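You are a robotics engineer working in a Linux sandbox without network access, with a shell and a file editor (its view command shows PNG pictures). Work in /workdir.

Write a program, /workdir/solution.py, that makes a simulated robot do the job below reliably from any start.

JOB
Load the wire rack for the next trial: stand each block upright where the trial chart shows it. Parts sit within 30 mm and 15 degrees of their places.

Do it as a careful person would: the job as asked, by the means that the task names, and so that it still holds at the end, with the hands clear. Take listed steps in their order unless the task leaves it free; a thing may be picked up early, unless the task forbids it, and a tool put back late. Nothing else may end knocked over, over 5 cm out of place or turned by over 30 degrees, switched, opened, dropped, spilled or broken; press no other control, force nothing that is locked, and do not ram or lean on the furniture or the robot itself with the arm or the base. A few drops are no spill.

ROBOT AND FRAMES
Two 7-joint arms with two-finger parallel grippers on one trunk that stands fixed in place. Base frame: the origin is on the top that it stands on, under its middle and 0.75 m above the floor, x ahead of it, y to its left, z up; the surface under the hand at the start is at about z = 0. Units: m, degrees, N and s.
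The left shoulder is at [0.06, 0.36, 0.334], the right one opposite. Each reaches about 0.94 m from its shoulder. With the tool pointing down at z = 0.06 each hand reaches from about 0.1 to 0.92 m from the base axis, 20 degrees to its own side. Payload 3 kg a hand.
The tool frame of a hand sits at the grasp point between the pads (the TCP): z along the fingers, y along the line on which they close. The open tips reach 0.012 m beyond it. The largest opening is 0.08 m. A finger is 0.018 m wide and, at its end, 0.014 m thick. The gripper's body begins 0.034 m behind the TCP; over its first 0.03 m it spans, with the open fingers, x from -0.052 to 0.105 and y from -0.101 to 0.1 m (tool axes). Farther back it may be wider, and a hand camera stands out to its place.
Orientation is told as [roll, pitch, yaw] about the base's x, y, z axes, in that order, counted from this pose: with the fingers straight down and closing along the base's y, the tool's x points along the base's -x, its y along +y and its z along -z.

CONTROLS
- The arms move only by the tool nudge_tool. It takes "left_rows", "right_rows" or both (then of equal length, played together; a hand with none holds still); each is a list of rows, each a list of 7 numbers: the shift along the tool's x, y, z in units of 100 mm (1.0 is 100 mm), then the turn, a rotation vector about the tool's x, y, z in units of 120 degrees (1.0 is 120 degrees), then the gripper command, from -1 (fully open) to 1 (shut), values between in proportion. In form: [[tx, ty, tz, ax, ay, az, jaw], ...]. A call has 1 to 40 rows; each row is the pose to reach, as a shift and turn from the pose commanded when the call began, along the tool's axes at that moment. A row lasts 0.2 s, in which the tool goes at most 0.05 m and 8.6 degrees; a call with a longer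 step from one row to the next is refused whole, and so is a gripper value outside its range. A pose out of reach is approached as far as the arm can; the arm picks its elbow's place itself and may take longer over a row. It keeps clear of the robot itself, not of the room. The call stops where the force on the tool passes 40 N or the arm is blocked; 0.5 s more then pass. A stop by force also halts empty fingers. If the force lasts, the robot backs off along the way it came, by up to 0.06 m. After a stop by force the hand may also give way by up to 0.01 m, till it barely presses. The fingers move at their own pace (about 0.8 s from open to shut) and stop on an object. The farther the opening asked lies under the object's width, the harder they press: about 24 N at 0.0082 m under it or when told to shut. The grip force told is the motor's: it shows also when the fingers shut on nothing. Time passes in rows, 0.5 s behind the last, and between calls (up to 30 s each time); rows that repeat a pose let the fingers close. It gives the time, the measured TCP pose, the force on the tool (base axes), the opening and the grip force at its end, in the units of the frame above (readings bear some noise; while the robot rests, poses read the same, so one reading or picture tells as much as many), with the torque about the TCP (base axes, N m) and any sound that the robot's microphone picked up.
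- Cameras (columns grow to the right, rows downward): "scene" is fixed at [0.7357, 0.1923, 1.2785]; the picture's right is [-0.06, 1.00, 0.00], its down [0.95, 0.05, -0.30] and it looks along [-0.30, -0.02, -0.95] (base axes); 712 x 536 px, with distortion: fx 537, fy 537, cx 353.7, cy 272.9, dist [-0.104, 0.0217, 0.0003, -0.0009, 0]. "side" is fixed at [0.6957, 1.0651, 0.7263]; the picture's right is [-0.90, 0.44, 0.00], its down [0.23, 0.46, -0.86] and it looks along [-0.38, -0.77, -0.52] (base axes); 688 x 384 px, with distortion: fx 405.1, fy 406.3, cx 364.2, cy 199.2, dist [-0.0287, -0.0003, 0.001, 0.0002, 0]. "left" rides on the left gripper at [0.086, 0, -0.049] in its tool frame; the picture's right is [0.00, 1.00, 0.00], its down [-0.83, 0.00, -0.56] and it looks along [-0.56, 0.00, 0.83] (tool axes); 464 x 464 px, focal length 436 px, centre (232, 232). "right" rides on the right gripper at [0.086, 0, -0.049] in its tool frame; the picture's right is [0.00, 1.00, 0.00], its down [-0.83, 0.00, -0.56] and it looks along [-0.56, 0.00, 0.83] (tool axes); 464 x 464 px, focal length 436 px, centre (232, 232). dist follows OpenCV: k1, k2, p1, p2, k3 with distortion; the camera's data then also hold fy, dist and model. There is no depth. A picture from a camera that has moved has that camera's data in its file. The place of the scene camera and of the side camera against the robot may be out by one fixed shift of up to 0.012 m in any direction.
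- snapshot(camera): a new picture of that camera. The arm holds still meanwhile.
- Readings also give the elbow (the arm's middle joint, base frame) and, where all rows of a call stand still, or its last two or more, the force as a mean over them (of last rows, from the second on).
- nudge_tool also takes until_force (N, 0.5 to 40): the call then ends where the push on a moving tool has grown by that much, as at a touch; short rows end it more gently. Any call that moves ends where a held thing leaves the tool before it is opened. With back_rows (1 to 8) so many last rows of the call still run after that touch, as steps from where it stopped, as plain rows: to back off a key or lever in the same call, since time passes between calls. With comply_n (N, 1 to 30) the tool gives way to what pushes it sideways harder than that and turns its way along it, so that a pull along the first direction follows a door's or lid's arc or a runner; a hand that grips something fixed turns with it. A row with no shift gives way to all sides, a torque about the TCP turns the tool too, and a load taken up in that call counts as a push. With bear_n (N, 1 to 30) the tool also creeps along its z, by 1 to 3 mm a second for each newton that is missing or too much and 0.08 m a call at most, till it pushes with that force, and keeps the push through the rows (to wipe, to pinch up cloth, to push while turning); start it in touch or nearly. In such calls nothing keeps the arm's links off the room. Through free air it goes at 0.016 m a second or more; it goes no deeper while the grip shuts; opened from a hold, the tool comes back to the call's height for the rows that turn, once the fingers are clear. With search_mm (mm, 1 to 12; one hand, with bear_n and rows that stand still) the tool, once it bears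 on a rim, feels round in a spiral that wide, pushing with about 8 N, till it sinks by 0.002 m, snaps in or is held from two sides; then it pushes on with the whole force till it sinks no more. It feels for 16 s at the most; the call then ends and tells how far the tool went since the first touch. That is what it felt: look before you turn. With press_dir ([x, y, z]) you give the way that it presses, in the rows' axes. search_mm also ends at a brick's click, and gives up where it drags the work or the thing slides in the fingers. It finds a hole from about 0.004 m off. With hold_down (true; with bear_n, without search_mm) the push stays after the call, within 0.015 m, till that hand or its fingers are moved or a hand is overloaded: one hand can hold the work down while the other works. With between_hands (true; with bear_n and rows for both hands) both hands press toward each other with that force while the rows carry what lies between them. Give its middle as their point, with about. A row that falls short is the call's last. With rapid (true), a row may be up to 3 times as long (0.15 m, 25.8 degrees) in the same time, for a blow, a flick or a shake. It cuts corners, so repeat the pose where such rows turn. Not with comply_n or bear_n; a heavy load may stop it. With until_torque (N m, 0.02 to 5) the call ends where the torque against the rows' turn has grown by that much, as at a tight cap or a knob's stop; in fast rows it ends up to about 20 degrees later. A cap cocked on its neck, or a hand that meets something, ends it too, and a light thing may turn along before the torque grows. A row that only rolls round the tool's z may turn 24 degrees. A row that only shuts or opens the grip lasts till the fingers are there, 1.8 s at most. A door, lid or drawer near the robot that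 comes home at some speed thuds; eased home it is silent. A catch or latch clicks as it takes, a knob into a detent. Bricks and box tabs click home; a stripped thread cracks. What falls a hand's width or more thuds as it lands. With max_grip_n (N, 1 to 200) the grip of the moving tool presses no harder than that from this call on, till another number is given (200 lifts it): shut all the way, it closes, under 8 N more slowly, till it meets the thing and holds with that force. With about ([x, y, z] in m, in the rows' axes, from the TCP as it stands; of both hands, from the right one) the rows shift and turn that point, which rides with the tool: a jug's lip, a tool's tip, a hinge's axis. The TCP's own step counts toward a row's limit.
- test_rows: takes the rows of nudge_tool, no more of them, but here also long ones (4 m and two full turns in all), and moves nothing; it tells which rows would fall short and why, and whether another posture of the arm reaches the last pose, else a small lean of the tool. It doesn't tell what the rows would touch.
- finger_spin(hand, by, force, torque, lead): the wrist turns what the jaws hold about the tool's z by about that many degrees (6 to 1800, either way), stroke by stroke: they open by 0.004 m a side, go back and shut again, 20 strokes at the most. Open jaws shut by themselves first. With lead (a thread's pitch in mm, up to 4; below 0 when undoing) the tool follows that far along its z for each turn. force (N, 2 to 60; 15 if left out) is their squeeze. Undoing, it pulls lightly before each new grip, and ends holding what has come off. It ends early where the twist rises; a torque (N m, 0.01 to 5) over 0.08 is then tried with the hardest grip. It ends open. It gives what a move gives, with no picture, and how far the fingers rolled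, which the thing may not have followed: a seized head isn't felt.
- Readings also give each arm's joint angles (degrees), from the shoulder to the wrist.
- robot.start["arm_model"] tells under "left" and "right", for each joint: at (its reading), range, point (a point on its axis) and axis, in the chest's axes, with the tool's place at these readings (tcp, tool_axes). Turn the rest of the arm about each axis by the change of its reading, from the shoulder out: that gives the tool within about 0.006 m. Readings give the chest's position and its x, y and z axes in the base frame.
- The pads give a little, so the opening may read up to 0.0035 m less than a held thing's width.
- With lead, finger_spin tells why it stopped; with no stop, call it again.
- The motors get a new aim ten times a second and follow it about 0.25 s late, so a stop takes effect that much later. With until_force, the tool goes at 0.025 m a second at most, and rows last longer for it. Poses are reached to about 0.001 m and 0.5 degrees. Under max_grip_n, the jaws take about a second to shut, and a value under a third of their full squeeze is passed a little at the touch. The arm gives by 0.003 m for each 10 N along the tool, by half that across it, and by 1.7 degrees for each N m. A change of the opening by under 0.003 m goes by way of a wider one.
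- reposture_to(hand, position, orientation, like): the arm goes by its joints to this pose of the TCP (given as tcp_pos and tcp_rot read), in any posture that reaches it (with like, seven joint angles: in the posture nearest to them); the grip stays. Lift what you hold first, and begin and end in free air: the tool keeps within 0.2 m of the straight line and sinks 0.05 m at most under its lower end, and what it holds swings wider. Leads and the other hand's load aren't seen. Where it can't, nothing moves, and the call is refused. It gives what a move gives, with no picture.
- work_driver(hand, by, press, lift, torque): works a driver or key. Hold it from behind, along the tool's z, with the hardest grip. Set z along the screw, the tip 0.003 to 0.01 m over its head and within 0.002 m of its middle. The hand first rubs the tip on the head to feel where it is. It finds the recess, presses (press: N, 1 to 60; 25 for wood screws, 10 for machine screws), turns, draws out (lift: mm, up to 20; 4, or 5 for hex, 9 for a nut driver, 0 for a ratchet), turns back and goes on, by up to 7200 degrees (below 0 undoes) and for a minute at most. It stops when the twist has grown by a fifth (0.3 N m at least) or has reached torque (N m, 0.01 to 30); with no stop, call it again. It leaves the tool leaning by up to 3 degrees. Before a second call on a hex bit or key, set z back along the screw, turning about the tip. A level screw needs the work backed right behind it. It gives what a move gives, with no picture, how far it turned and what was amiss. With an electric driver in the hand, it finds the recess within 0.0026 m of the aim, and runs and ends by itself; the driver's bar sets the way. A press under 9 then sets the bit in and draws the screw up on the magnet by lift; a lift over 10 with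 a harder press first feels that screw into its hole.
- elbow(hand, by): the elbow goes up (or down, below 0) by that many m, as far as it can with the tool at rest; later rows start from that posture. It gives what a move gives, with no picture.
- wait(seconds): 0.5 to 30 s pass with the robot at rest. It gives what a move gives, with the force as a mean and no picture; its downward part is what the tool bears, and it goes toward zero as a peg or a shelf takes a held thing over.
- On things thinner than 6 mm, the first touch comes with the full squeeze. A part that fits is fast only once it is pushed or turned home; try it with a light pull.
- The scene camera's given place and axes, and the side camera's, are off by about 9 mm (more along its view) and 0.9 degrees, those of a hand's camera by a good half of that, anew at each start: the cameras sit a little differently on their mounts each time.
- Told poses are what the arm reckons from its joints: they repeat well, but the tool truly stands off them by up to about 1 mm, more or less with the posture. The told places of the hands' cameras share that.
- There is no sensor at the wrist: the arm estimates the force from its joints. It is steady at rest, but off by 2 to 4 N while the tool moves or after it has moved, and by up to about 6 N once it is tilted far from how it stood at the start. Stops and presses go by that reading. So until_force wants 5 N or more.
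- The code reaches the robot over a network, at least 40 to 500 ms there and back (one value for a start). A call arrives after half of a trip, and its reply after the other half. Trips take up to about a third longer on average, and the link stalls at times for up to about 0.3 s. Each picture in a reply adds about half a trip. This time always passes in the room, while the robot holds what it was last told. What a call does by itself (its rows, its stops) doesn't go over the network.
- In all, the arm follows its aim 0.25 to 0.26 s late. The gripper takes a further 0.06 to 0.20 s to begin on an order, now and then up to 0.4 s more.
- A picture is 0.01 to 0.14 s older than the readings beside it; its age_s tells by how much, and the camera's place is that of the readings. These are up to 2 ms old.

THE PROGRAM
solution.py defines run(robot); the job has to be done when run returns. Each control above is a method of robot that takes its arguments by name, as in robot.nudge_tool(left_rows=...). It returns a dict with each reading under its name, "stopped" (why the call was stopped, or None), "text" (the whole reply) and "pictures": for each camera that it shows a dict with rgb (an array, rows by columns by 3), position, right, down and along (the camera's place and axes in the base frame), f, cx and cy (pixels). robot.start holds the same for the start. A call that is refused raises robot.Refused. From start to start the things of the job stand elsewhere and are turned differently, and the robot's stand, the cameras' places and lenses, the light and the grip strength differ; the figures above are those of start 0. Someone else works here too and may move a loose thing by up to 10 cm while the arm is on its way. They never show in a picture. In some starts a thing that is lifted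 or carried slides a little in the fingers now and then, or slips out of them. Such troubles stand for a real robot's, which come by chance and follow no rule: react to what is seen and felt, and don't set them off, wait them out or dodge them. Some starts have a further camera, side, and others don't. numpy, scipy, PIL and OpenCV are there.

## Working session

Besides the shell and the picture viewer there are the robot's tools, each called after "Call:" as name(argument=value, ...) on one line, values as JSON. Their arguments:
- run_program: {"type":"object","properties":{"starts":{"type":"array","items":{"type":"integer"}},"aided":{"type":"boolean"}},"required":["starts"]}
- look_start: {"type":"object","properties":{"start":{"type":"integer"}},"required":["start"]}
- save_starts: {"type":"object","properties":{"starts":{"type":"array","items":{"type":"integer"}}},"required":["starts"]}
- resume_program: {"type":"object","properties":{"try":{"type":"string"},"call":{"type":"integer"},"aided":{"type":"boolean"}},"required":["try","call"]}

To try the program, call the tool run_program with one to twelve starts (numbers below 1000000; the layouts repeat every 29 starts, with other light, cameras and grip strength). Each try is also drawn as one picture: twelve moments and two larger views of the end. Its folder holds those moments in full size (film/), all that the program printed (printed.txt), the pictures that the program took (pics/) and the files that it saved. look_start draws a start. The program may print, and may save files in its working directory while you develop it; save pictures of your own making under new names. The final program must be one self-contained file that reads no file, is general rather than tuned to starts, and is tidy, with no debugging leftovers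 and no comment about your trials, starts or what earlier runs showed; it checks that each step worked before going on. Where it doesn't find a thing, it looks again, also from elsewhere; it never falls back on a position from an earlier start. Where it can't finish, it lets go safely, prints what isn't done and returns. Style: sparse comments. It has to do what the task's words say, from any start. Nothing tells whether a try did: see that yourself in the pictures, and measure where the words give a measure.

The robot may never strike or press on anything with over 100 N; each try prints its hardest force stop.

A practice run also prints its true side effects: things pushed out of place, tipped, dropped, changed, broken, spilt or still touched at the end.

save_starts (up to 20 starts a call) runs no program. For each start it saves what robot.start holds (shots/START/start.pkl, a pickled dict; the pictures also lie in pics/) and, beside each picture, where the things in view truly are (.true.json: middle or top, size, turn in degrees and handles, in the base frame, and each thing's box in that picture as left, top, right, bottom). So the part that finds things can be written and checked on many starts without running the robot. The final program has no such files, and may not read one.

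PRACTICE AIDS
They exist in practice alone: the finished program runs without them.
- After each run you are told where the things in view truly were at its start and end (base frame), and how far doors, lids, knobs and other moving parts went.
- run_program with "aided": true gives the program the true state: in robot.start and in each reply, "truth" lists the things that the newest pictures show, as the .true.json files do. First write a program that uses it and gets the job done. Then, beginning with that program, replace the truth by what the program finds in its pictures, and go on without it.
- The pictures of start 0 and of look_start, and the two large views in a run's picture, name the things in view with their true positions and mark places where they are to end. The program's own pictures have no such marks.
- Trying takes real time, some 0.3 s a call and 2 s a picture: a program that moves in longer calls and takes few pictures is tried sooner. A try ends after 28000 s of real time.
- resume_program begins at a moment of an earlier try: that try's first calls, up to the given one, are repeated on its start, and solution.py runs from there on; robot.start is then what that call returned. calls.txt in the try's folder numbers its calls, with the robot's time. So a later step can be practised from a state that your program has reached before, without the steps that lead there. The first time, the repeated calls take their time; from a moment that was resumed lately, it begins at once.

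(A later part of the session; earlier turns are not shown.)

```bash
cd /workdir; cat src/g_bench.py; cat rec.py
```

```text
# ---------------------------------------------------------------- keeping track of the table

# camera place, heading and angle from straight down, for the left arm; the right arm mirrors them
OVERVIEW = [((0.28, 0.22, 0.68), 80, 30), ((0.30, 0.13, 0.70), 0, 0), ((0.24, 0.2, 0.70), 0, 28),
            ((0.24, 0.42, 0.70), -20, 28), ((0.30, 0.35, 0.70), 0, 0), ((0.28, 0.55, 0.68), -90, 30),
            ((0.30, 0.56, 0.70), 0, 0)]
CLUTTER = span((-0.1, -1, 0), (1, 1, 0.115))
UNSEEN = [CLUTTER, span((0.43, -0.35, 0), (1, 0.9, 0.52)), span((0.35, -1, 0), (1, 0.1, 0.28)),
          span((-0.1, 0.66, 0), (0.7, 1.1, 0.57))]
BEHIND = span((-1, -2, 0), (-0.25, 2, 0.5))
TABLE_SPOTS = grid_points((0, -0.7), (0.7, 0.9), 0.007)
SHELF_SPOTS = grid_points((-0.06, -0.21), (0.045, 0.21), 0.005)
CLOSE_BY = grid_points((-0.024, -0.024), (0.025, 0.025), 0.003)
AROUND = grid_points((-0.11, -0.11), (0.11, 0.11), 0.005)
LEANING = (20, 40, 55, 70)
RACK_SHOWS, CHART_SHOWS, FAINT_OUTLINE, CLEAR_OUTLINE = 0.38, 0.55, 0.55, 0.75


def camera_pose(eye, heading, angle):
    R = turn("yz", (34.1 - angle, heading)) @ TOOL_DOWN
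    return np.array(eye) - R @ CAMERA_AT, R


def outlooks(target, headings, angles, distances):
    """Camera places round a point, and the tool's poses for them."""
    ways = [(target - distance * turn("yz", (-angle, heading)) @ -UP, heading, angle)
            for heading in headings for angle in angles for distance in distances]
    return np.array([way[0] for way in ways]), [camera_pose(*way) for way in ways]


def seems_moved(old, new, views):
    """Whether two poses of a block look more than a few millimetres apart in any picture."""
    (a, depth), (b, _) = (map(np.array, zip(*(v.project(box.corners()) for v in views))) for box in (old, new))
    return (norm(a - b) * depth / views[0].focal[0]).mean(1).max() > 0.0045


class Bench:
    """What is known of the things on the table, and the looking that keeps it up to date."""

    def __init__(self, robot):
        self.body = Body(robot)
        self.arms = list(self.body.arms.values())
        self.blocks, self.labels, self.rack, self.chart = [], [], None, None
        self.busy = set(self.arms)
        self.furnish()

    def complete(self):
        return len(self.blocks) == len(TILES)

    def furnish(self, wary=False):
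        """Sets up the obstacles that stand still. When wary, it allows for a block anywhere on the table or the rack."""
        boxes = self.rack.boxes() + self.rack.furniture() + self.chart.boxes() if self.rack else UNSEEN
        trunk = STAND + [b for arm in self.arms for b in arm.column[1:2] + arm.keep_out]
        self.fixed = self.solid = Room(boxes + trunk + [BEHIND])
        if wary:
            room = Room([CLUTTER, self.rack.shelves[0].part((FRONT, -RAIL, 0), (BACK, RAIL, 0.11))], base=self.solid)
            for arm in self.arms:
                if Mover(arm, room).ease(self.body.posture(arm)) < 1:
                    self.park(arm)
            self.fixed = room

    def room(self, arm=None, without=None):
        balls = self.body.balls(self.body.other(arm)) if arm else ()
        return Room(self.besides(without), balls, self.fixed)

    def besides(self, block):
        return [b for b in self.blocks if b is not block]

    def screens(self, block=None):
        """What may stand between a camera and a block."""
        return self.besides(block) + self.rack.boxes() + self.chart.boxes()[1:]

    # -------- moving an empty hand

    def go_to(self, arm, poses, costs=None, alone=True):
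        """Takes an empty hand to one of some poses in free air. Returns whether it got there."""
        P, R = (np.array(v)[:, None] for v in zip(*poses))
        goal = Goal(Mover(arm, self.room(None if alone else arm)), P, R, costs)
        if goal:
            goal.effort += 1.5 * np.maximum(abs(goal.q[:, 2]) - np.pi / 2, 0)  # an upper arm rolled right over is slow to undo
            if alone:
                self.park(self.body.other(arm))
                goal.mover = Mover(arm, self.room(arm))
            self.busy.add(arm)
            with suppress(Halted):
                self.body.travel(goal)
                return True
        return False

    def park(self, arm):
        poses = [((x, arm.side * 0.52, 0.66), turn("z", arm.side * a) @ TOOL_DOWN) for x in (0.26, 0.32) for a in (-30, 0, 30)]
        if arm in self.busy and any(self.go_to(arm, poses, alone=False) for _ in range(2)):
            self.busy.discard(arm)

    def rise(self, arm):
        """Lifts a hand from wherever it starts to above all that may stand on the table."""
        p, R = self.body.pose(arm)
        inward = unit((arm.shoulder - p) * (1, 1, 0))
        mover = Mover(arm, Room([]))
        for slant in (0, 0.3, 0.6, 1):
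            P = p + np.linspace(0, max(0.63 - p[2], 0), 12)[:, None] * (UP + slant * inward)
            if mover.ease_along(self.body.posture(arm)[None], P[None], np.tile(R, (1, 12, 1, 1)))[0] > 1.5:
                with suppress(Halted):
                    self.body.move(arm, P[-1:], [R])
                return

    # -------- taking pictures

    def look(self, target, poses, costs):
        """A list with a picture from one of some poses, or an empty one if no arm gets there."""
        usable = np.flatnonzero(np.isfinite(costs))
        for arm in sorted(self.arms, key=lambda a: norm(a.shoulder - target) - 0.25 * (a in self.busy)):
            if len(usable) and self.go_to(arm, [poses[i] for i in usable], costs[usable]):
                return [self.body.view(arm)]
        return []

    def look_at(self, target, headings, angles, distances):
        eyes, poses = outlooks(target, headings, angles, distances)
        free = in_sight(eyes, target + 0.08 * unit(eyes - target), self.screens(), 0.01)
        return self.look(target, poses, np.where(free, 5 * norm(eyes - target), np.inf))

    def overview(self, stray):
        """Pictures of the whole table from above, the places varied by up to `stray` metres."""
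        views = []
        for arm in self.arms:
            for eye, heading, angle in OVERVIEW:
                eye = np.multiply(eye, (1, arm.side, 1)) + RANDOM.uniform(-stray, stray, 3) * (1, 1, 0.3)
                poses = [camera_pose(eye, arm.side * heading + a, angle) for a in (0, -20, 20)]
                if self.go_to(arm, poses, np.array([0, 3, 3])):
                    views.append(self.body.view(arm))
        return views

    def shelf_views(self):
        return [view for side, z in ((1, 0.14), (1, -0.08), (-1, -0.08), (-1, 0.14)) for view in
                self.look_at(self.rack.world((FRONT, 0.04 * side, z)), self.rack.place[2] - side * np.array([15, 25, 35]),
                             (55, 65, 75), (0.38, 0.44))]

    def views_round(self, spot):
        return [view for heading in (-60, 0, 60) for view in
                self.look_at(spot, heading + np.array([-20, 0, 20]), (25, 40), (0.38, 0.45))]

    # -------- finding things

    def survey(self):
        """Finds the cameras' mounts, the rack, the chart and the blocks. Returns whether the chart could be read."""
        views, mounts = [], self.body.mounts
        for arm in self.arms:
            self.rise(arm)
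        for stray in (0, 0.06, 0.1):
            views += self.overview(stray)
            calibrate(views, mounts)
            self.blocks = []
            for block in self.likely(views, propose(Outliner(views, 2), TABLE, TABLE_SPOTS, *resting_poses(TABLE, 0), 20), 0.6):
                self.admit(block)
            refine(views, self.blocks, reaches=(5, 4, 3, 2, 2), mounts=mounts)
            (rack, rack_score), (chart, chart_score) = find_rack(views), find_chart(views)
            if rack_score > RACK_SHOWS and chart_score > CHART_SHOWS:
                self.rack, self.chart = rack, chart
                self.blocks = [block for block in self.blocks if not self.in_rack(block.centre)]
                self.furnish(wary=True)
                if self.read_chart(views):
                    for block in sorted(self.blocks, key=lambda b: b.centre[1]):
                        self.vet(block, views)
                    refine(views, self.blocks, rack.boxes() + chart.boxes()[1:], (3, 2, 2), mounts)
                    self.search(views + self.shelf_views())
                    return True
        return False

    def in_rack(self, points):
        """Whether points are over the bottom shelf."""
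        return (abs(self.rack.shelves[2].local(points)[..., :2]) < (BACK, RAIL)).all(-1)

    def admit(self, block):
        """Takes on a new block if one is missing and there is room for it."""
        solid = self.blocks + [arm.column[0] for arm in self.arms] + (self.rack.boxes() if self.rack else [])
        if not self.complete() and all(gap_between(block, box) > -0.008 for box in solid):
            self.blocks.append(block)
        return block in self.blocks

    def likely(self, views, proposals, least):
        """Fits proposed blocks to the pictures. Returns those whose outlines show, the best first."""
        rated = {}
        for block in proposals:
            found, shown = np.ravel(refine(views, [block], self.blocks))
            rated[block] = found * shown / (shown + 0.15)
        return sorted((block for block in rated if rated[block] > least), key=rated.get, reverse=True)

    def proposals(self, views, tilts):
        outliner = Outliner(views, lambda view: 1.3 / max(view.origin[2], 0.25), self.blocks)
        table = TABLE_SPOTS[~self.in_rack(np.pad(TABLE_SPOTS, ((0, 0), (0, 1))))]
        for level, tilt in itertools.product([TABLE] + self.rack.shelves, tilts):
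            spots = table if level is TABLE else SHELF_SPOTS
            if tilt % 90 and level is TABLE:
                spots = spots[Room(self.blocks, base=self.solid).distance(np.c_[spots, np.full(len(spots), 0.08)]) < 0.055]
            most = 2 if tilt % 90 else 8 if level is TABLE else 3
            yield from propose(outliner, level, spots, *resting_poses(level, tilt), most)

    def search(self, views):
        """Looks for missing blocks, standing, lying or leaning, in pictures of the whole table, and gives them their slots."""
        for stray, tilts in ((0, (0, 90)), (0.04, (0, 90)), (0, LEANING), (0.1, (0, 90)), (0, LEANING)):
            if stray and not self.complete():
                views = self.overview(stray) + self.shelf_views()
                self.update(views)
            if not self.complete():
                chances = len(TILES) - len(self.blocks) + 2
                for block in self.likely(views, list(self.proposals(views, tilts)), 0.45):
                    if chances and self.admit(block):
                        chances -= 1
                        self.vet(block, views)
        for block, slot in self.pairs().items():
            block.slot = slot
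            self.labels[slot].adopt(block)
        self.blocks = [block for block in self.blocks if block.slot is not None]
        self.furnish()

    def nearest_views(self, block, views, count):
        inner, others = block.world(CORNERS * block.half / 2), self.besides(block)
        return sorted((v for v in views if v.sees(inner, others).mean() > 0.3), key=lambda v: norm(v.origin - block.centre))[:count]

    def refit(self, block, views):
        """A known block as new pictures show it, or None if it has left its place."""
        views = self.nearest_views(block, views, 4)
        level, (*spot, height), screens = block.level, block.level.local(block.centre), self.screens(block)
        stayed = block.turned()
        found, shown = np.ravel(refine(views, [stayed], screens, (8, 6, 5, 4), anchor=block))
        if shown < 0.4 or found > 0.84:
            return stayed
        outliner = Outliner(views, lambda view: 0.7 / norm(view.origin - block.centre), self.besides(block))
        turns = [from_rotvec(np.radians(a) * level.axes[:, 2]) @ block.axes for a in range(-18, 19, 6)]
        near = propose(outliner, level, spot + CLOSE_BY, height, turns, 1)
        far = [b for tilt in (0, 90) for b in propose(outliner, level, spot + AROUND, *resting_poses(level, tilt), 2)]
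        best, least = (stayed if found > 0.44 else None), max(found + 0.12, 0.7)
        for rival in near + far:
            share, shown = np.ravel(refine(views, [rival], screens, (10, 8, 6, 5, 4, 4)))
            if share > least and shown > 0.6 and all(gap_between(rival, other) > -0.008 for other in screens):
                least = share + 0.05
                best = None if rival in far else rival if seems_moved(block, rival, views) else stayed
        return best

    def check_rack(self, views):
        """Finds the rack anew if some pictures don't show it where it was."""
        rack, score = RodFinder(Rack, views, 1.8, self.blocks).best([self.rack.place])
        if score < RACK_SHOWS or norm(rack.corners() - self.rack.corners()).max() > 0.012:
            rack, score = find_rack(self.overview(0))
            if score > RACK_SHOWS:
                for block in self.blocks:
                    block.level = dict(zip(self.rack.shelves, rack.shelves)).get(block.level, TABLE)
                self.rack = rack
                self.furnish(wary=True)

    def update(self, views):
        """Fits the known blocks to new pictures, and forgets those that have left their places."""
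        for block in list(self.blocks):
            seen = self.refit(block, views)
            if seen:
                block.put(seen)
            else:
                self.blocks.remove(block)

    def review(self, spots=()):
        """Looks at the rack and round some spots again, and at the whole table if a block is missing."""
        self.furnish(wary=True)
        views = [view for spot in spots for view in self.views_round(spot)] + self.shelf_views()
        self.check_rack(views)
        self.update(views)
        if not self.complete():
            views += self.overview(0)
            self.update(views)
        self.search(views)

    # -------- telling the blocks apart

    def read_chart(self, views):
        tiles, headings = [Panel(0.016, 0.018) for _ in TILES], self.chart.place[2] + np.arange(45, 136, 15)
        for _ in range(3):
            new = self.look_at(self.chart.centre, headings, (30, 45, 60), (0.4, 0.46, 0.52))
            chart = RodFinder(Chart, new, 1.8).best([self.chart.place])[0] if new else self.chart
            for view in new or views:
                for tile, at in zip(tiles, chart.world(TILES + (0, 0.001, 0))):
                    tile.study(Box(at, chart.axes), view, self.blocks + [self.rack])
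            if min(tile.sharpness for tile in tiles) > 0.5:
                self.labels = [Label(tile) for tile in tiles]
                return True
            headings = RANDOM.permutation(headings)[:4]
        return False

    def study(self, block, views):
        """Takes the sharpest pictures of a block's sides from some views. Returns how sharp they are."""
        block.sides, block.strips = ([Panel(*size) for _ in range(4)] for size in ((0.02, 0.03), (0.015, 0.048)))
        screens = self.screens(block)
        for view in sorted(views, key=lambda v: norm(v.origin - block.centre)):
            for panel, frame in zip(block.sides + block.strips, 2 * side_frames(block)):
                panel.study(frame, view, screens)
        return np.array([side.sharpness for side in block.sides])

    def inspect(self, block, views):
        """Adds pictures from near a block till two of its sides have been seen sharply."""
        known = self.study(block, views)
        eyes, poses = outlooks(block.centre, range(0, 360, 15), (35, 50, 62, 75), (0.2, 0.24))
        offered = np.array([side.sharpness_from(frame, eyes, views[0].focal[0], self.screens(block))
                            for side, frame in zip(block.sides, side_frames(block))]).T
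        for _ in range(3):
            if np.sort(known)[2] >= SHARP_ENOUGH:
                break
            now, then = (np.sort(np.minimum(s, 1.2 * SHARP_ENOUGH))[..., 2:].sum(-1)
                         for s in (known, np.maximum(known, offered)))
            views += self.look(block.centre, poses, np.where(then > now + 0.2, 12 * (then.max() - then), np.inf))
            known = self.study(block, views)

    def vet(self, block, views):
        """Looks at a new block from nearby, and keeps it only if it has the outline and the look of a missing one."""
        self.inspect(block, views)
        screens = self.screens(block)
        refine(views, [block], screens, (4, 3, 2, 2))
        all_round = refine(views, [block.turned()], self.besides(block), (2,))[0][0]
        close_up = refine(self.nearest_views(block, views, 2), [block.turned()], screens, (5, 4, 4), anchor=block)[0][0]
        block.outline = min(all_round, close_up)
        if block.outline > FAINT_OUTLINE and self.study(block, views).any():
            block.mismatch = np.array([label.mismatch(block) for label in self.labels])
        pairs = self.pairs()
        self.blocks = [b for b in self.blocks if b in pairs or b.slot is not None or b.outline is None]

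    def pairs(self):
        """The free slots of the new blocks that match their tiles well or have a clear outline."""
        new = [b for b in self.blocks if b.slot is None and b.mismatch is not None]
        free = sorted(set(range(len(TILES))) - {b.slot for b in self.blocks})
        costs = np.reshape([block.mismatch[free] for block in new], (len(new), len(free)))
        return {new[i]: free[j] for i, j in zip(*linear_sum_assignment(costs))
                if costs[i, j] < (-0.15 if new[i].outline > CLEAR_OUTLINE else self.labels[free[j]].close_match)}
# development harness: records views and calls
from dev import *
import traceback
class Rec:
    def __init__(s,robot): s.r=robot; s.start=robot.start; s.Refused=robot.Refused; s.job=None; s.log=open('log.txt','w',buffering=1); s.state=robot.start; s.n=0
    def __getattr__(s,name):
        def f(**k):
            r=getattr(s.r,name)(**k); s.n+=1
            caller=[fr.name for fr in traceback.extract_stack()[:-1] if '/src/' in fr.filename and not fr.name.startswith('<')]
            if name=='snapshot':
                c=k['camera']; pic=dict(r['pictures'][c]); pic['png']=cv2.imencode('.png',pic.pop('rgb'))[1].tobytes(); J=s.job
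                rec=dict(n=s.n,camera=c,pic=pic,state={a:b for a,b in s.state.items() if a not in('pictures','arm_model','truth')},mounts={a:b.copy() for a,b in J.body.mounts.items()},truth=r.get('truth'),tag=(['-']+[c for c in caller if c not in('view','look','look_at')])[-1],callers=caller,
                    blocks=[(b.centre,b.axes,b.half,getattr(b,'slot',None),-1 if b.level is TABLE else int(np.argmin([abs(b.level.centre[2]-x.centre[2]) for x in J.rack.shelves]))) for b in J.blocks],rack=J.rack and J.rack.place,chart=J.chart and J.chart.place,hand=getattr(J,'dev_hand',None))
                with open('views.pkl','ab') as o: pickle.dump(rec,o)
            else:
                before=s.state; s.state=r; short=False
                if name=='nudge_tool':
                    h='left' if 'left_rows' in k else 'right'; R=turn('xyz',before[h+'_tcp_rot'])@TOOL_DOWN
                    short=norm(before[h+'_tcp_pos']+R@k[h+'_rows'][-1][:3]/10-r[h+"_tcp_pos"])>0.006
                if k.get('until_force',99)<7 and r['stopped'] and 'as was asked' in r['stopped']: pass
                elif r['stopped'] or short: print(s.n,name,caller[-3:],{a:b for a,b in k.items() if 'rows' not in a},(r['stopped'] or [l for l in r['text'].split('\n') if 'reach' in l or 'short' in l] or 'short')[:110],file=s.log)
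            return r
        return f
def records(path):
    out=[]
    with open(path+'/views.pkl','rb') as f:
        while True:
            try: out.append(pickle.load(f))
            except EOFError: return out
def rgb_of(r): return cv2.imdecode(np.frombuffer(r['pic']['png'],np.uint8),1)
_d=load(0)
class Fake:
    start=_d
def view_of(r,mounts=None):
    b=Body(Fake); b.state=r['state']; b.mounts=mounts or r['mounts']
    class R_:
        def snapshot(s,camera): return {'pictures':{camera:{**r['pic'],'rgb':rgb_of(r)}}}
    b.robot=R_(); v=b.view(b.arms[r['camera']]); v.body=b; v.arm=b.arms[r['camera']]; return v
def all_true(s):
    T=[]
    for f in glob.glob(f'/workdir/shots/{s%29}/pics/*.true.json'):
        for t in json.load(open(f))['things']:
            if t['name']=='block' and all(norm(np.array(t['centre'])-c)>0.01 for c in T): T.append(np.array(t['centre']))
    return np.array(T)
```

```bash
cd /workdir; cat src/e_plan.py; cat src/a_geo.py
```

```text
# ---------------------------------------------------------------- planning moves

FREE_EASE = 1.5
ON_TRACK = 0.06


class Room:
    """What an arm has to keep clear of: boxes, and a grid of the distances to them and to the other arm."""
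    LOW, STEP, SHAPE, FAR = np.array([-0.4, -1.0, -0.025]), 0.0125, (112, 168, 84), 0.13

    def __init__(self, boxes, balls=(), base=None):
        self.boxes = list(boxes) + (base.boxes if base else [span((-2, -2, -1), (2, 2, 0))])
        self.ticks = [low + self.STEP * np.arange(n) for low, n in zip(self.LOW, self.SHAPE)]
        self.grid = np.array(base.grid if base else np.broadcast_to(np.minimum(self.ticks[2], self.FAR), self.SHAPE),
                             np.float32)
        for box, radius in [(b, 0) for b in boxes] + [(Box(c, half=(0, 0, 0)), r) for c, r in balls]:
            reach = abs(box.axes) @ box.half + radius + self.FAR
            cells = tuple(slice(*np.searchsorted(t, (c - r, c + r))) for t, c, r in zip(self.ticks, box.centre, reach))
            x, y, z = np.ix_(*((t[k] - c).astype(np.float32) for t, k, c in zip(self.ticks, cells, box.centre)))
            square = sum(np.maximum(abs(a * x + b * y + c * z) - h, 0) ** 2
                         for (a, b, c), h in zip(box.axes.T.tolist(), box.half.tolist()))
            np.minimum(self.grid[cells], np.sqrt(square) - radius, out=self.grid[cells])

    def distance(self, points):
        cells = ((points - self.LOW) / self.STEP).reshape(-1, 3).T
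        return map_coordinates(self.grid, cells, order=1, mode="nearest").reshape(points.shape[:-1])


class Mover:
    """An arm in a room, with or without a load (a box in the tool's frame)."""

    def __init__(self, arm, room, load=None):
        self.arm, self.room, self.load = arm, room, load
        self.hand = arm.hand_balls
        if load is not None:
            centres = load.world(CORNERS * (0.011, 0.011, 0.033))
            self.hand = np.vstack([self.hand, np.column_stack([np.vstack([centres, load.centre]), [0.027] * 8 + [0.038]])])

    def ease(self, q, with_hand=True):
        """How much room each posture has, in units of the least that is needed."""
        origins, axes = self.arm.frames(q)
        links = self.arm.balls(origins, axes)
        hand = origins[..., 7, None, :] + self.hand[:, :3] @ inverse(axes[..., 7, :, :])
        spare = (self.room.distance(links[..., 3:, :]) - BALL_RADII[3:]).min(-1)
        if with_hand:
            spare = np.minimum(spare, (self.room.distance(hand) - self.hand[:, 3]).min(-1))
        near, far = links[..., :SHOULDER_BALLS, :], np.concatenate([links[..., WRIST_BALLS:, :], hand], -2)
        apart = np.sqrt(abs(dot(near, near)[..., None] + dot(far, far)[..., None, :] - 2 * near @ inverse(far)))
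        own = (apart - BALL_RADII[:SHOULDER_BALLS, None] - np.r_[BALL_RADII[WRIST_BALLS:], self.hand[:, 3]]).min((-1, -2))
        return np.minimum(np.minimum(spare / 0.011, own / 0.015), self.arm.slack(q) / np.radians(6))

    def ease_along(self, q, P, R):
        """The least ease of the links on tool paths whose gaps round the hand are known, and the last postures."""
        track, jumps = self.arm.follow(q, P, R)
        return np.where(jumps.any(1), 0, self.ease(track, False).min(1)), track[:, -1]


def strain(ease):
    return 4 / np.maximum(ease, 0.1) ** 2


class Goal:
    """Tool paths that lead from free air to where the work is, and the postures from which they succeed."""

    def __init__(self, mover, P, R, costs=None, most=700):
        """P and R run from the work outward."""
        self.mover, self.P, self.R = mover, P, R
        self.costs = np.zeros(len(P)) if costs is None else costs
        shared = P.shape[1] > 1
        first = mover.arm.postures(P[0, 0], R[0, 0]) if shared and len(P) else None
        found = [first if shared else mover.arm.postures(p[0], r[0], 24) for p, r in zip(P, R)]
        q = np.vstack(found + [np.zeros((0, 7))])
        which = np.repeat(np.arange(len(P)), [len(f) for f in found])
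        keep = RANDOM.permutation(np.flatnonzero(mover.ease(q, False) >= 1))[:most]
        q, which = q[keep], which[keep]
        ease, q = mover.ease_along(q, P[which], R[which])
        ease = np.where(mover.ease(q) >= FREE_EASE + 0.1, ease, 0)
        good = ease >= 1.05
        self.q, self.which = q[good], which[good]
        self.onward, self.tree = None, None
        self.effort = self.price(self.q, self.which, ease[good])

    def price(self, q, which, ease):
        low_elbow = 3 * np.maximum(0.5 - self.mover.arm.elbow_height(q), 0)
        return strain(ease) + self.costs[which] + low_elbow + 10 / max(len(self.q), 1) + self.way_on(q)

    def way_on(self, q):
        if self.onward is None:
            return 0
        return (1.5 * cdist(q, self.onward.q) + self.onward.effort).min(1)

    def lead_to(self, goal):
        """Prefers the postures that are close to those of the next goal."""
        self.onward = goal
        self.effort = self.effort + self.way_on(self.q)

    def __bool__(self):
        return len(self.q) > 0


# The least and most that a hand has gone at three points of its way from a block:
# back, aside, up, share of the lean taken back, swing
UPWARD = np.array([[(0, 0, 0.045, 0, 0), (-0.01, -0.01, 0.085, 0, -8), (-0.03, -0.05, 0.13, 0, -25)],
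                   [(0.004, 0, 0.05, 0.15, 0), (0.04, 0.01, 0.12, 0.7, 8), (0.1, 0.05, 0.19, 1.1, 25)]])
BACKWARD = np.array([[(0.06, 0, 0.016, 0, 0), (0.10, -0.07, 0.02, 0, -15), (0.11, -0.14, 0.03, 0.1, -35)],
                     [(0.07, 0, 0.03, 0.35, 0), (0.15, 0.07, 0.08, 0.9, 15), (0.19, 0.14, 0.17, 1.1, 35)]])


def ways_out(p, R, up, shelter, count):
    """Random tool paths away from a grip pose. The share `shelter` of them first go backward, as from under a shelf."""
    side = unit(R[:, 1] - (R[:, 1] @ up) * up)
    back = np.cross(up, side)
    lean = np.degrees(np.arctan2(-R[:, 2] @ back, -R[:, 2] @ up))
    if lean < -10:
        side, back, lean = -side, -back, -lean
    low, high = np.where(RANDOM.random((count, 1, 1)) < shelter, BACKWARD[:, None], UPWARD[:, None])
    shares = np.clip(RANDOM.random((count, 1, 5)) + RANDOM.normal(0, 0.15, (count, 3, 5)), 0, 1)
    keys = np.concatenate([np.tile([[0] * 5, [0, 0, 0.014, 0, 0]], (count, 1, 1)), low + shares * (high - low)], 1)
    knots, steps = [0, 1, 6, 11, 16], np.arange(17)
    keys = np.array([np.interp(steps, knots, row) for row in np.eye(5)]).T @ keys
    swing, untilt = np.radians(keys[..., 4:]), np.radians(keys[..., 3:4] * lean)
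    return p + keys[..., :3] @ np.array([back, side, up]), from_rotvec(swing * up) @ from_rotvec(untilt * side) @ R


def hand_room(mover, P, R, block, opening):
    """For paths from a block outward, the room round the hand, empty and loaded, in units of what is needed."""
    needed = np.interp(np.arange(P.shape[1]), [0, 3, 12], [0.004, 0.005, 0.014])
    boxes = [b for b in mover.room.boxes if b.distance(block.centre) < 0.45]
    hand = mover.arm.hand(opening)
    gaps = swept_gaps(hand, P, R, boxes)
    brushes = swept_gaps(hand, P, R, [block], 0.01).min(1) < 0.0025
    if P.shape[1] > 1:
        lifted = mover.load.carried(P[0, 1], R[0, 1])
        neighbours = [b for b in boxes if gap_between(b, lifted) < 0.011]
        others = [b for b in boxes if b not in neighbours]
        gaps[:, 1:] = np.minimum(gaps[:, 1:], swept_gaps([mover.load], P[:, 1:], R[:, 1:], others))
        for neighbour in neighbours:
            beside = swept_gaps([mover.load], P, R, [neighbour])
            brushes |= beside.min(1) < np.minimum(beside[:, 0] - 0.002, 0.005)
    return np.where(brushes, 0, (gaps / needed).min(1))


def station(mover, p, R, block, opening, shelter, watch=False, count=40):
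    """The ways to and from a grip pose on a resting block. With `watch`, they begin with the block in view."""
    if R[2, 2] > 0.1 or hand_room(mover, p[None, None], R[None, None], block, opening)[0] < 1:
        return None
    if not (mover.ease(mover.arm.postures(p, R), False) > 1.05).any():
        return None
    P, Rs = ways_out(p, R, block.level.axes[:, 2], shelter, 5 * count)
    eye = P[:, -1] + Rs[:, -1] @ CAMERA_AT
    off = angle_between(block.centre - eye, Rs[:, -1] @ CAMERA_AXES[:, 2])
    outer = P[:, -1, None] + mover.hand[:, :3] @ inverse(Rs[:, -1])
    free = (mover.room.distance(outer) - mover.hand[:, 3]).min(1) > 0.018
    keep = np.flatnonzero(free & (off < (15 if watch else 180)))[:count]
    if not len(keep):
        return None
    P, Rs, off = P[keep], Rs[keep], off[keep]
    room = hand_room(mover, P, Rs, block, opening)
    good = room >= 1
    costs = strain(room) / 2 + 2 * norm(P[:, -1] - p) + 0.3 * (off > 18)
    return Goal(mover, P[good], Rs[good], costs[good], 18 * count) or None


class Node:
    """A posture in a tree of moves. Its track leads from its parent to it; `aim` is a node of the other tree."""

    def __init__(self, q, parent=None, track=None, cost=0.0, swivel=False, aim=None, which=None):
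        self.q, self.parent, self.track, self.cost, self.swivel, self.aim = q, parent, track, cost, swivel, aim
        self.which = parent.which if parent else which
        self.tries = 0

    def root(self):
        return self.parent.root() if self.parent else self


def reach_out(mover, parents, targets, aims):
    """Leads the tool the way of straight joint moves toward some postures, as far as it can go."""
    arm, starts = mover.arm, np.array([n.q for n in parents])
    P, R = arm.tool(starts[:, None] + np.linspace(0, 1, 9)[:, None] * (targets - starts)[:, None])
    turns = norm(to_rotvec(inverse(R[:, :-1]) @ R[:, 1:])).max(1)
    counts = np.ceil(np.max([norm(np.diff(P, axis=1)).max(1) * 8 / 0.04, turns * 8 / 0.125,
                             abs(targets - starts).max(1) / 0.13], 0) + 1e-6).astype(int)
    tracks = np.repeat(starts[:, None], counts.max() + 1, 1)
    prices, done, live = np.zeros(tracks.shape[:2]), np.zeros(len(starts), int), np.arange(len(starts))
    at, at_first = P[:, 0], mover.ease(starts)
    for t in range(1, counts.max() + 1):
        p, R = arm.tool(starts[live] + (t / counts[live])[:, None] * (targets - starts)[live])
        before = tracks[live, t - 1]
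        q = arm.step(arm.step(before, p, R), p, R)
        ease = mover.ease(q)
        tilt = 0 if mover.load is None else 1 - R[:, 2] @ mover.load.axes[:, 2]
        low = 8 * np.maximum(0.24 - p[:, 2], 0)
        prices[live, t] = (norm(q - before) + 3 * norm(p - at[live])) * (0.6 + strain(ease) + tilt + low)
        fine = (ease >= np.minimum(FREE_EASE, at_first[live] + 0.1 * (t - 2))) & (abs(q - before).max(1) < 0.22)
        live = live[fine]
        at[live], tracks[live, t], done[live] = p[fine], q[fine], t
        live = live[counts[live] > t]
        if not len(live):
            break
    whole = done == counts
    return [Node(track[n], parent, track[:n + 1], parent.cost + 0.3 + price[:n + 1].sum(), aim=aim if ok else None)
            for parent, track, price, n, ok, aim in zip(parents, tracks, prices, done - 2 * ~whole, whole, aims)
            if ok or n > 2]


def swivel(mover, parents):
    """Swings the elbow up and down with the tool at rest. Returns the nodes along each swing."""
    arm = mover.arm
    parents = [n for n in parents for _ in (1, -1)]
    way, track = np.tile([1, -1], len(parents) // 2), [np.array([n.q for n in parents])]
    p, R = arm.tool(track[0])
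    start = height = arm.elbow_height(track[0])
    live, swings = np.ones(len(parents), bool), [[] for _ in parents]
    while live.any() and len(track) < 32:
        q = track[-1]
        rise = (arm.elbow_height(q[:, None] + 1e-3 * np.eye(7)) - height[:, None]) / 1e-3
        q = arm.step(q + 0.08 * unit(arm.step(q, p, R, unit(rise) * way[:, None]) - arm.step(q, p, R)), p, R)
        height, before = arm.elbow_height(q), height
        ease, slope = mover.ease(q), (height - before) * way / 0.08
        live &= (ease >= FREE_EASE) & (slope > 0.012)
        track.append(q)
        for i in np.flatnonzero(live & (abs(height - start) > 0.006)):
            cost = parents[i].cost + 0.7 + 0.05 * len(track) + 0.02 / slope[i]
            swings[i].append(Node(q[i], parents[i], np.array([track[0][i], q[i]]), cost, True, parents[i].aim))
    return swings


def draw_by(costs, spread):
    """An index along the last axis, the cheaper the likelier."""
    return (RANDOM.gumbel(size=costs.shape) - costs / spread).argmax(-1)


def detours(arm, starts, aims, spread):
    """Random postures on the way to some aims, many of them with the hand raised."""
    count = len(starts)
    q = starts + RANDOM.uniform(0, 0.7, (count, 1)) * (aims - starts)
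    q += RANDOM.normal(0, 1, (count, 7)) * RANDOM.uniform(0.1, spread, (count, 1))
    lift = np.outer(RANDOM.random(count) < 0.6, 0.04 * UP)
    for _ in range(3):
        p, R = arm.tool(q)
        q = arm.step(q, p + lift, R)
    return np.clip(q, arm.low + (0.25, 0.25, 0.25, 0.12, 0.25, 0.2, 0.25), arm.high - 0.25)


def leads_in(mover, goal, q, node, least):
    """Whether the moves from a node into a goal keep their room when they begin at the posture q."""
    while node.parent:
        if node.swivel:
            q = node.parent.q
        else:
            planned = node.track[None, -2::-1]
            track, jumps = mover.arm.follow(q[None], *mover.arm.tool(planned))
            if jumps.any() or (mover.ease(track) < np.minimum(mover.ease(planned) - 0.3, least + 0.2)).any():
                return False
            q = track[0, -1]
        node = node.parent
    return mover.ease_along(q[None], goal.P[[node.which], ::-1], goal.R[[node.which], ::-1])[0][0] >= least


def route(mover, q, goal, laps=70, width=64):
    """Grows trees of moves from a posture and from a goal till they meet.

    Returns a node at that posture whose parents lead into the goal, or None."""
    arm = mover.arm
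    goal.tree = goal.tree or [Node(q, cost=c, which=k) for q, c, k in zip(goal.q, goal.effort, goal.which)]
    start, best, best_cost, spare_laps = Node(q), None, np.inf, 3
    (p, R), (P, Rs) = arm.tool(q), arm.tool(np.array([n.q for n in goal.tree]))
    here = np.flatnonzero((norm(P - p) < 0.005) & (abs(Rs - R).max((1, 2)) < 0.03))
    start.aim = min((goal.tree[i] for i in here), key=lambda n: norm(n.q - q), default=None)
    ahead = [start]
    for lap in range(laps):
        forward = lap % 2 == 0
        mine, theirs = (ahead, goal.tree) if forward else (goal.tree, ahead)
        (own, own_costs), (other, other_costs) = (
            (np.array([n.q for n in tree]), np.array([n.cost + 0.4 * n.tries for n in tree])) for tree in (mine, theirs))
        to_go = np.concatenate([(2.5 * cdist(part, other) + other_costs).min(1) for part in np.array_split(own, 8)])
        picks = draw_by(np.tile(own_costs + to_go, (width, 1)), 0.6 + 0.03 * lap)
        aims = draw_by(2.5 * cdist(own[picks], other) + other_costs, 0.5 + 0.02 * lap)
        stray = RANDOM.random(width) < 0.5
        targets = np.where(stray[:, None], detours(arm, own[picks], other[aims], 0.45 + 0.02 * lap), other[aims])
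        new = reach_out(mover, [mine[i] for i in picks], targets, [None if s else theirs[i] for s, i in zip(stray, aims)])
        for i in set(picks):
            mine[i].tries += 1
        met = [n for n in new + [start] * (lap == 0) if n.aim]
        closest = sorted(met, key=lambda n: n.cost + n.aim.cost + norm(n.q - n.aim.q))[:10]
        swings = swivel(mover, [n for n in closest + [mine[i] for i in set(picks[:4])] if not n.swivel] or [mine[0]])
        met += [n for swing in swings for n in swing if n.aim]
        mine += new + [n for swing in swings for n in swing[3::5]]
        pairs = [(n, n.aim) if forward else (n.aim, n) for n in met if abs(n.q - n.aim.q).max() < ON_TRACK]
        ends = [n for n in met if forward and not n.aim.parent]
        if ends:
            which, there = np.array([n.aim.which for n in ends]), np.array([n.q for n in ends])
            ease = mover.ease_along(there, goal.P[which, ::-1], goal.R[which, ::-1])[0]
            efforts = goal.price(there, which, ease)
            pairs += [(n, Node(n.q, cost=c, which=k)) for n, c, k, e in zip(ends, efforts, which, ease) if e >= 1.05]
        pairs = sorted((pair for pair in pairs if pair[0].root() is start), key=lambda pair: pair[0].cost + pair[1].cost)
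        for node, chain in pairs[:6]:
            if node.cost + chain.cost < best_cost and leads_in(mover, goal, node.q, chain, 1):
                best, best_cost = (node, chain), node.cost + chain.cost
        spare_laps -= best is not None
        if spare_laps < 0 or best and start.aim:
            break
    if best is None:
        return None
    node, chain = best
    goal.tree.append(chain)
    while node.parent:
        chain = Node(node.parent.q, chain, node.track[::-1], chain.cost + node.cost - node.parent.cost, node.swivel)
        goal.tree.append(chain)
        node = node.parent
    return chain


"""Loads the wire rack with the blocks as the trial chart shows them."""
import itertools
from collections import Counter
from contextlib import suppress

import cv2
import numpy as np
from scipy.ndimage import map_coordinates
from scipy.optimize import linear_sum_assignment
from scipy.spatial.distance import cdist
from scipy.spatial.transform import Rotation

SIDES = ("left", "right")
UP = np.array([0.0, 0.0, 1.0])
TOOL_DOWN = np.diag([-1.0, 1.0, -1.0])
BLOCK_HALF = np.array([0.027, 0.027, 0.051])
CORNERS = np.array(list(itertools.product((-1, 1), repeat=3)), float)
EDGES = np.array([(a, b) for a, b in itertools.combinations(range(8), 2) if a ^ b in (1, 2, 4)])
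EDGE_SIDES = (CORNERS[EDGES[:, 0]] + CORNERS[EDGES[:, 1]]) / 2
RANDOM = np.random.default_rng(0)


# ---------------------------------------------------------------- geometry

def dot(a, b):
    return np.einsum("...i,...i->...", a, b)


def norm(v):
    return np.sqrt(dot(v, v))


def unit(v):
    return v / (norm(v)[..., None] + 1e-12)


def turn(axes, degrees):
    return Rotation.from_euler(axes, degrees, degrees=True).as_matrix()


def from_rotvec(v):
    return Rotation.from_rotvec(v.reshape(-1, 3)).as_matrix().reshape(v.shape + (3,))


def to_rotvec(R):
    return Rotation.from_matrix(R.reshape(-1, 3, 3)).as_rotvec().reshape(R.shape[:-1])


def rotate(R, v):
    return np.einsum("...ij,...j->...i", R, v)


def inverse(R):
    return np.swapaxes(R, -1, -2)


def angle_between(a, b):
    return np.degrees(np.arccos(np.clip(dot(unit(a), unit(b)), -1, 1)))


def grid_points(low, high, step):
    return np.array(list(itertools.product(*(np.arange(a, b, step) for a, b in zip(low, high)))))


class Box:
    def __init__(self, centre, axes=np.eye(3), half=BLOCK_HALF):
        self.centre = np.array(centre, float)
        self.axes = np.array(axes, float)
        self.half = np.array(half, float)

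    def corners(self):
        return self.world(CORNERS * self.half)

    def world(self, local):
        return self.centre + np.asarray(local) @ self.axes.T

    def local(self, world):
        return (np.asarray(world) - self.centre) @ self.axes

    def part(self, low, high):
        low, high = np.array(low), np.array(high)
        return Box(self.world((low + high) / 2), self.axes, abs(high - low) / 2)

    def carried(self, p, R):
        """This box, given in a frame at (p, R), in the frame outside."""
        return Box(p + R @ self.centre, R @ self.axes, self.half)

    def seen_from(self, p, R):
        return Box((self.centre - p) @ R, R.T @ self.axes, self.half)

    def distance(self, points):
        beyond = abs(self.local(points)) - self.half
        return norm(np.maximum(beyond, 0)) + np.minimum(beyond.max(-1), 0)


TABLE = Box((0, 0, 0))


def span(low, high):
    return TABLE.part(low, high)


def in_sight(eyes, points, boxes, margin=0.002):
    """Whether the lines from eyes to points pass clear of some boxes."""
    free = np.ones(np.broadcast(eyes, points).shape[:-1], bool)
    for box in boxes:
        start = box.local(eyes)
        ray = box.local(points) - start + 1e-12
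        ends = np.stack([(-box.half - margin - start) / ray, (box.half + margin - start) / ray])
        near, far = ends.min(0).max(-1), ends.max(0).min(-1)
        free &= (near > far) | (near > 1) | (far < 0)
    return free


def box_gap(c1, R1, h1, c2, R2, h2):
    """Widest separating-axis gap between pairs of boxes; below 0 where they overlap."""
    R = inverse(R1) @ R2
    t = rotate(inverse(R1), c2 - c1)
    A = abs(R)
    gap = np.maximum((abs(t) - h1 - rotate(A, h2)).max(-1),
                     (abs(rotate(inverse(R), t)) - h2 - rotate(inverse(A), h1)).max(-1))
    i, j = [1, 2, 0], [2, 0, 1]
    reach = (h1[..., i, None] * A[..., j, :] + h1[..., j, None] * A[..., i, :]
             + h2[..., None, i] * A[..., j] + h2[..., None, j] * A[..., i])
    apart = abs(t[..., j, None] * R[..., i, :] - t[..., i, None] * R[..., j, :]) - reach
    length = np.sqrt(np.maximum(1 - R * R, 1e-4))
    return np.maximum(gap, np.where(length > 0.05, apart / length, -1).max((-1, -2)))


def gap_between(a, b):
    return float(box_gap(a.centre, a.axes, a.half, b.centre, b.axes, b.half))


def swept_gaps(parts, P, R, obstacles, enough=0.03):
    """The least gap between boxes that ride on the poses (P, R) and some obstacles, for each pose."""
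    (c1, R1, h1), (c2, R2, h2) = ([np.array(v) for v in zip(*((b.centre, b.axes, b.half) for b in boxes))]
                                  for boxes in (parts, obstacles))
    shape, P, R = P.shape[:-1], P.reshape(-1, 3), R.reshape(-1, 3, 3)
    centres = P[:, None] + rotate(R[:, None], c1)
    near = np.stack([box.distance(centres) for box in obstacles], -1) < norm(h1)[:, None] + enough
    pose, part, other = np.nonzero(near)
    gaps = np.full(len(P), enough)
    np.minimum.at(gaps, pose, box_gap(centres[pose, part], R[pose] @ R1[part], h1[part],
                                      c2[other], R2[other], h2[other]))
    return gaps.reshape(shape)
```

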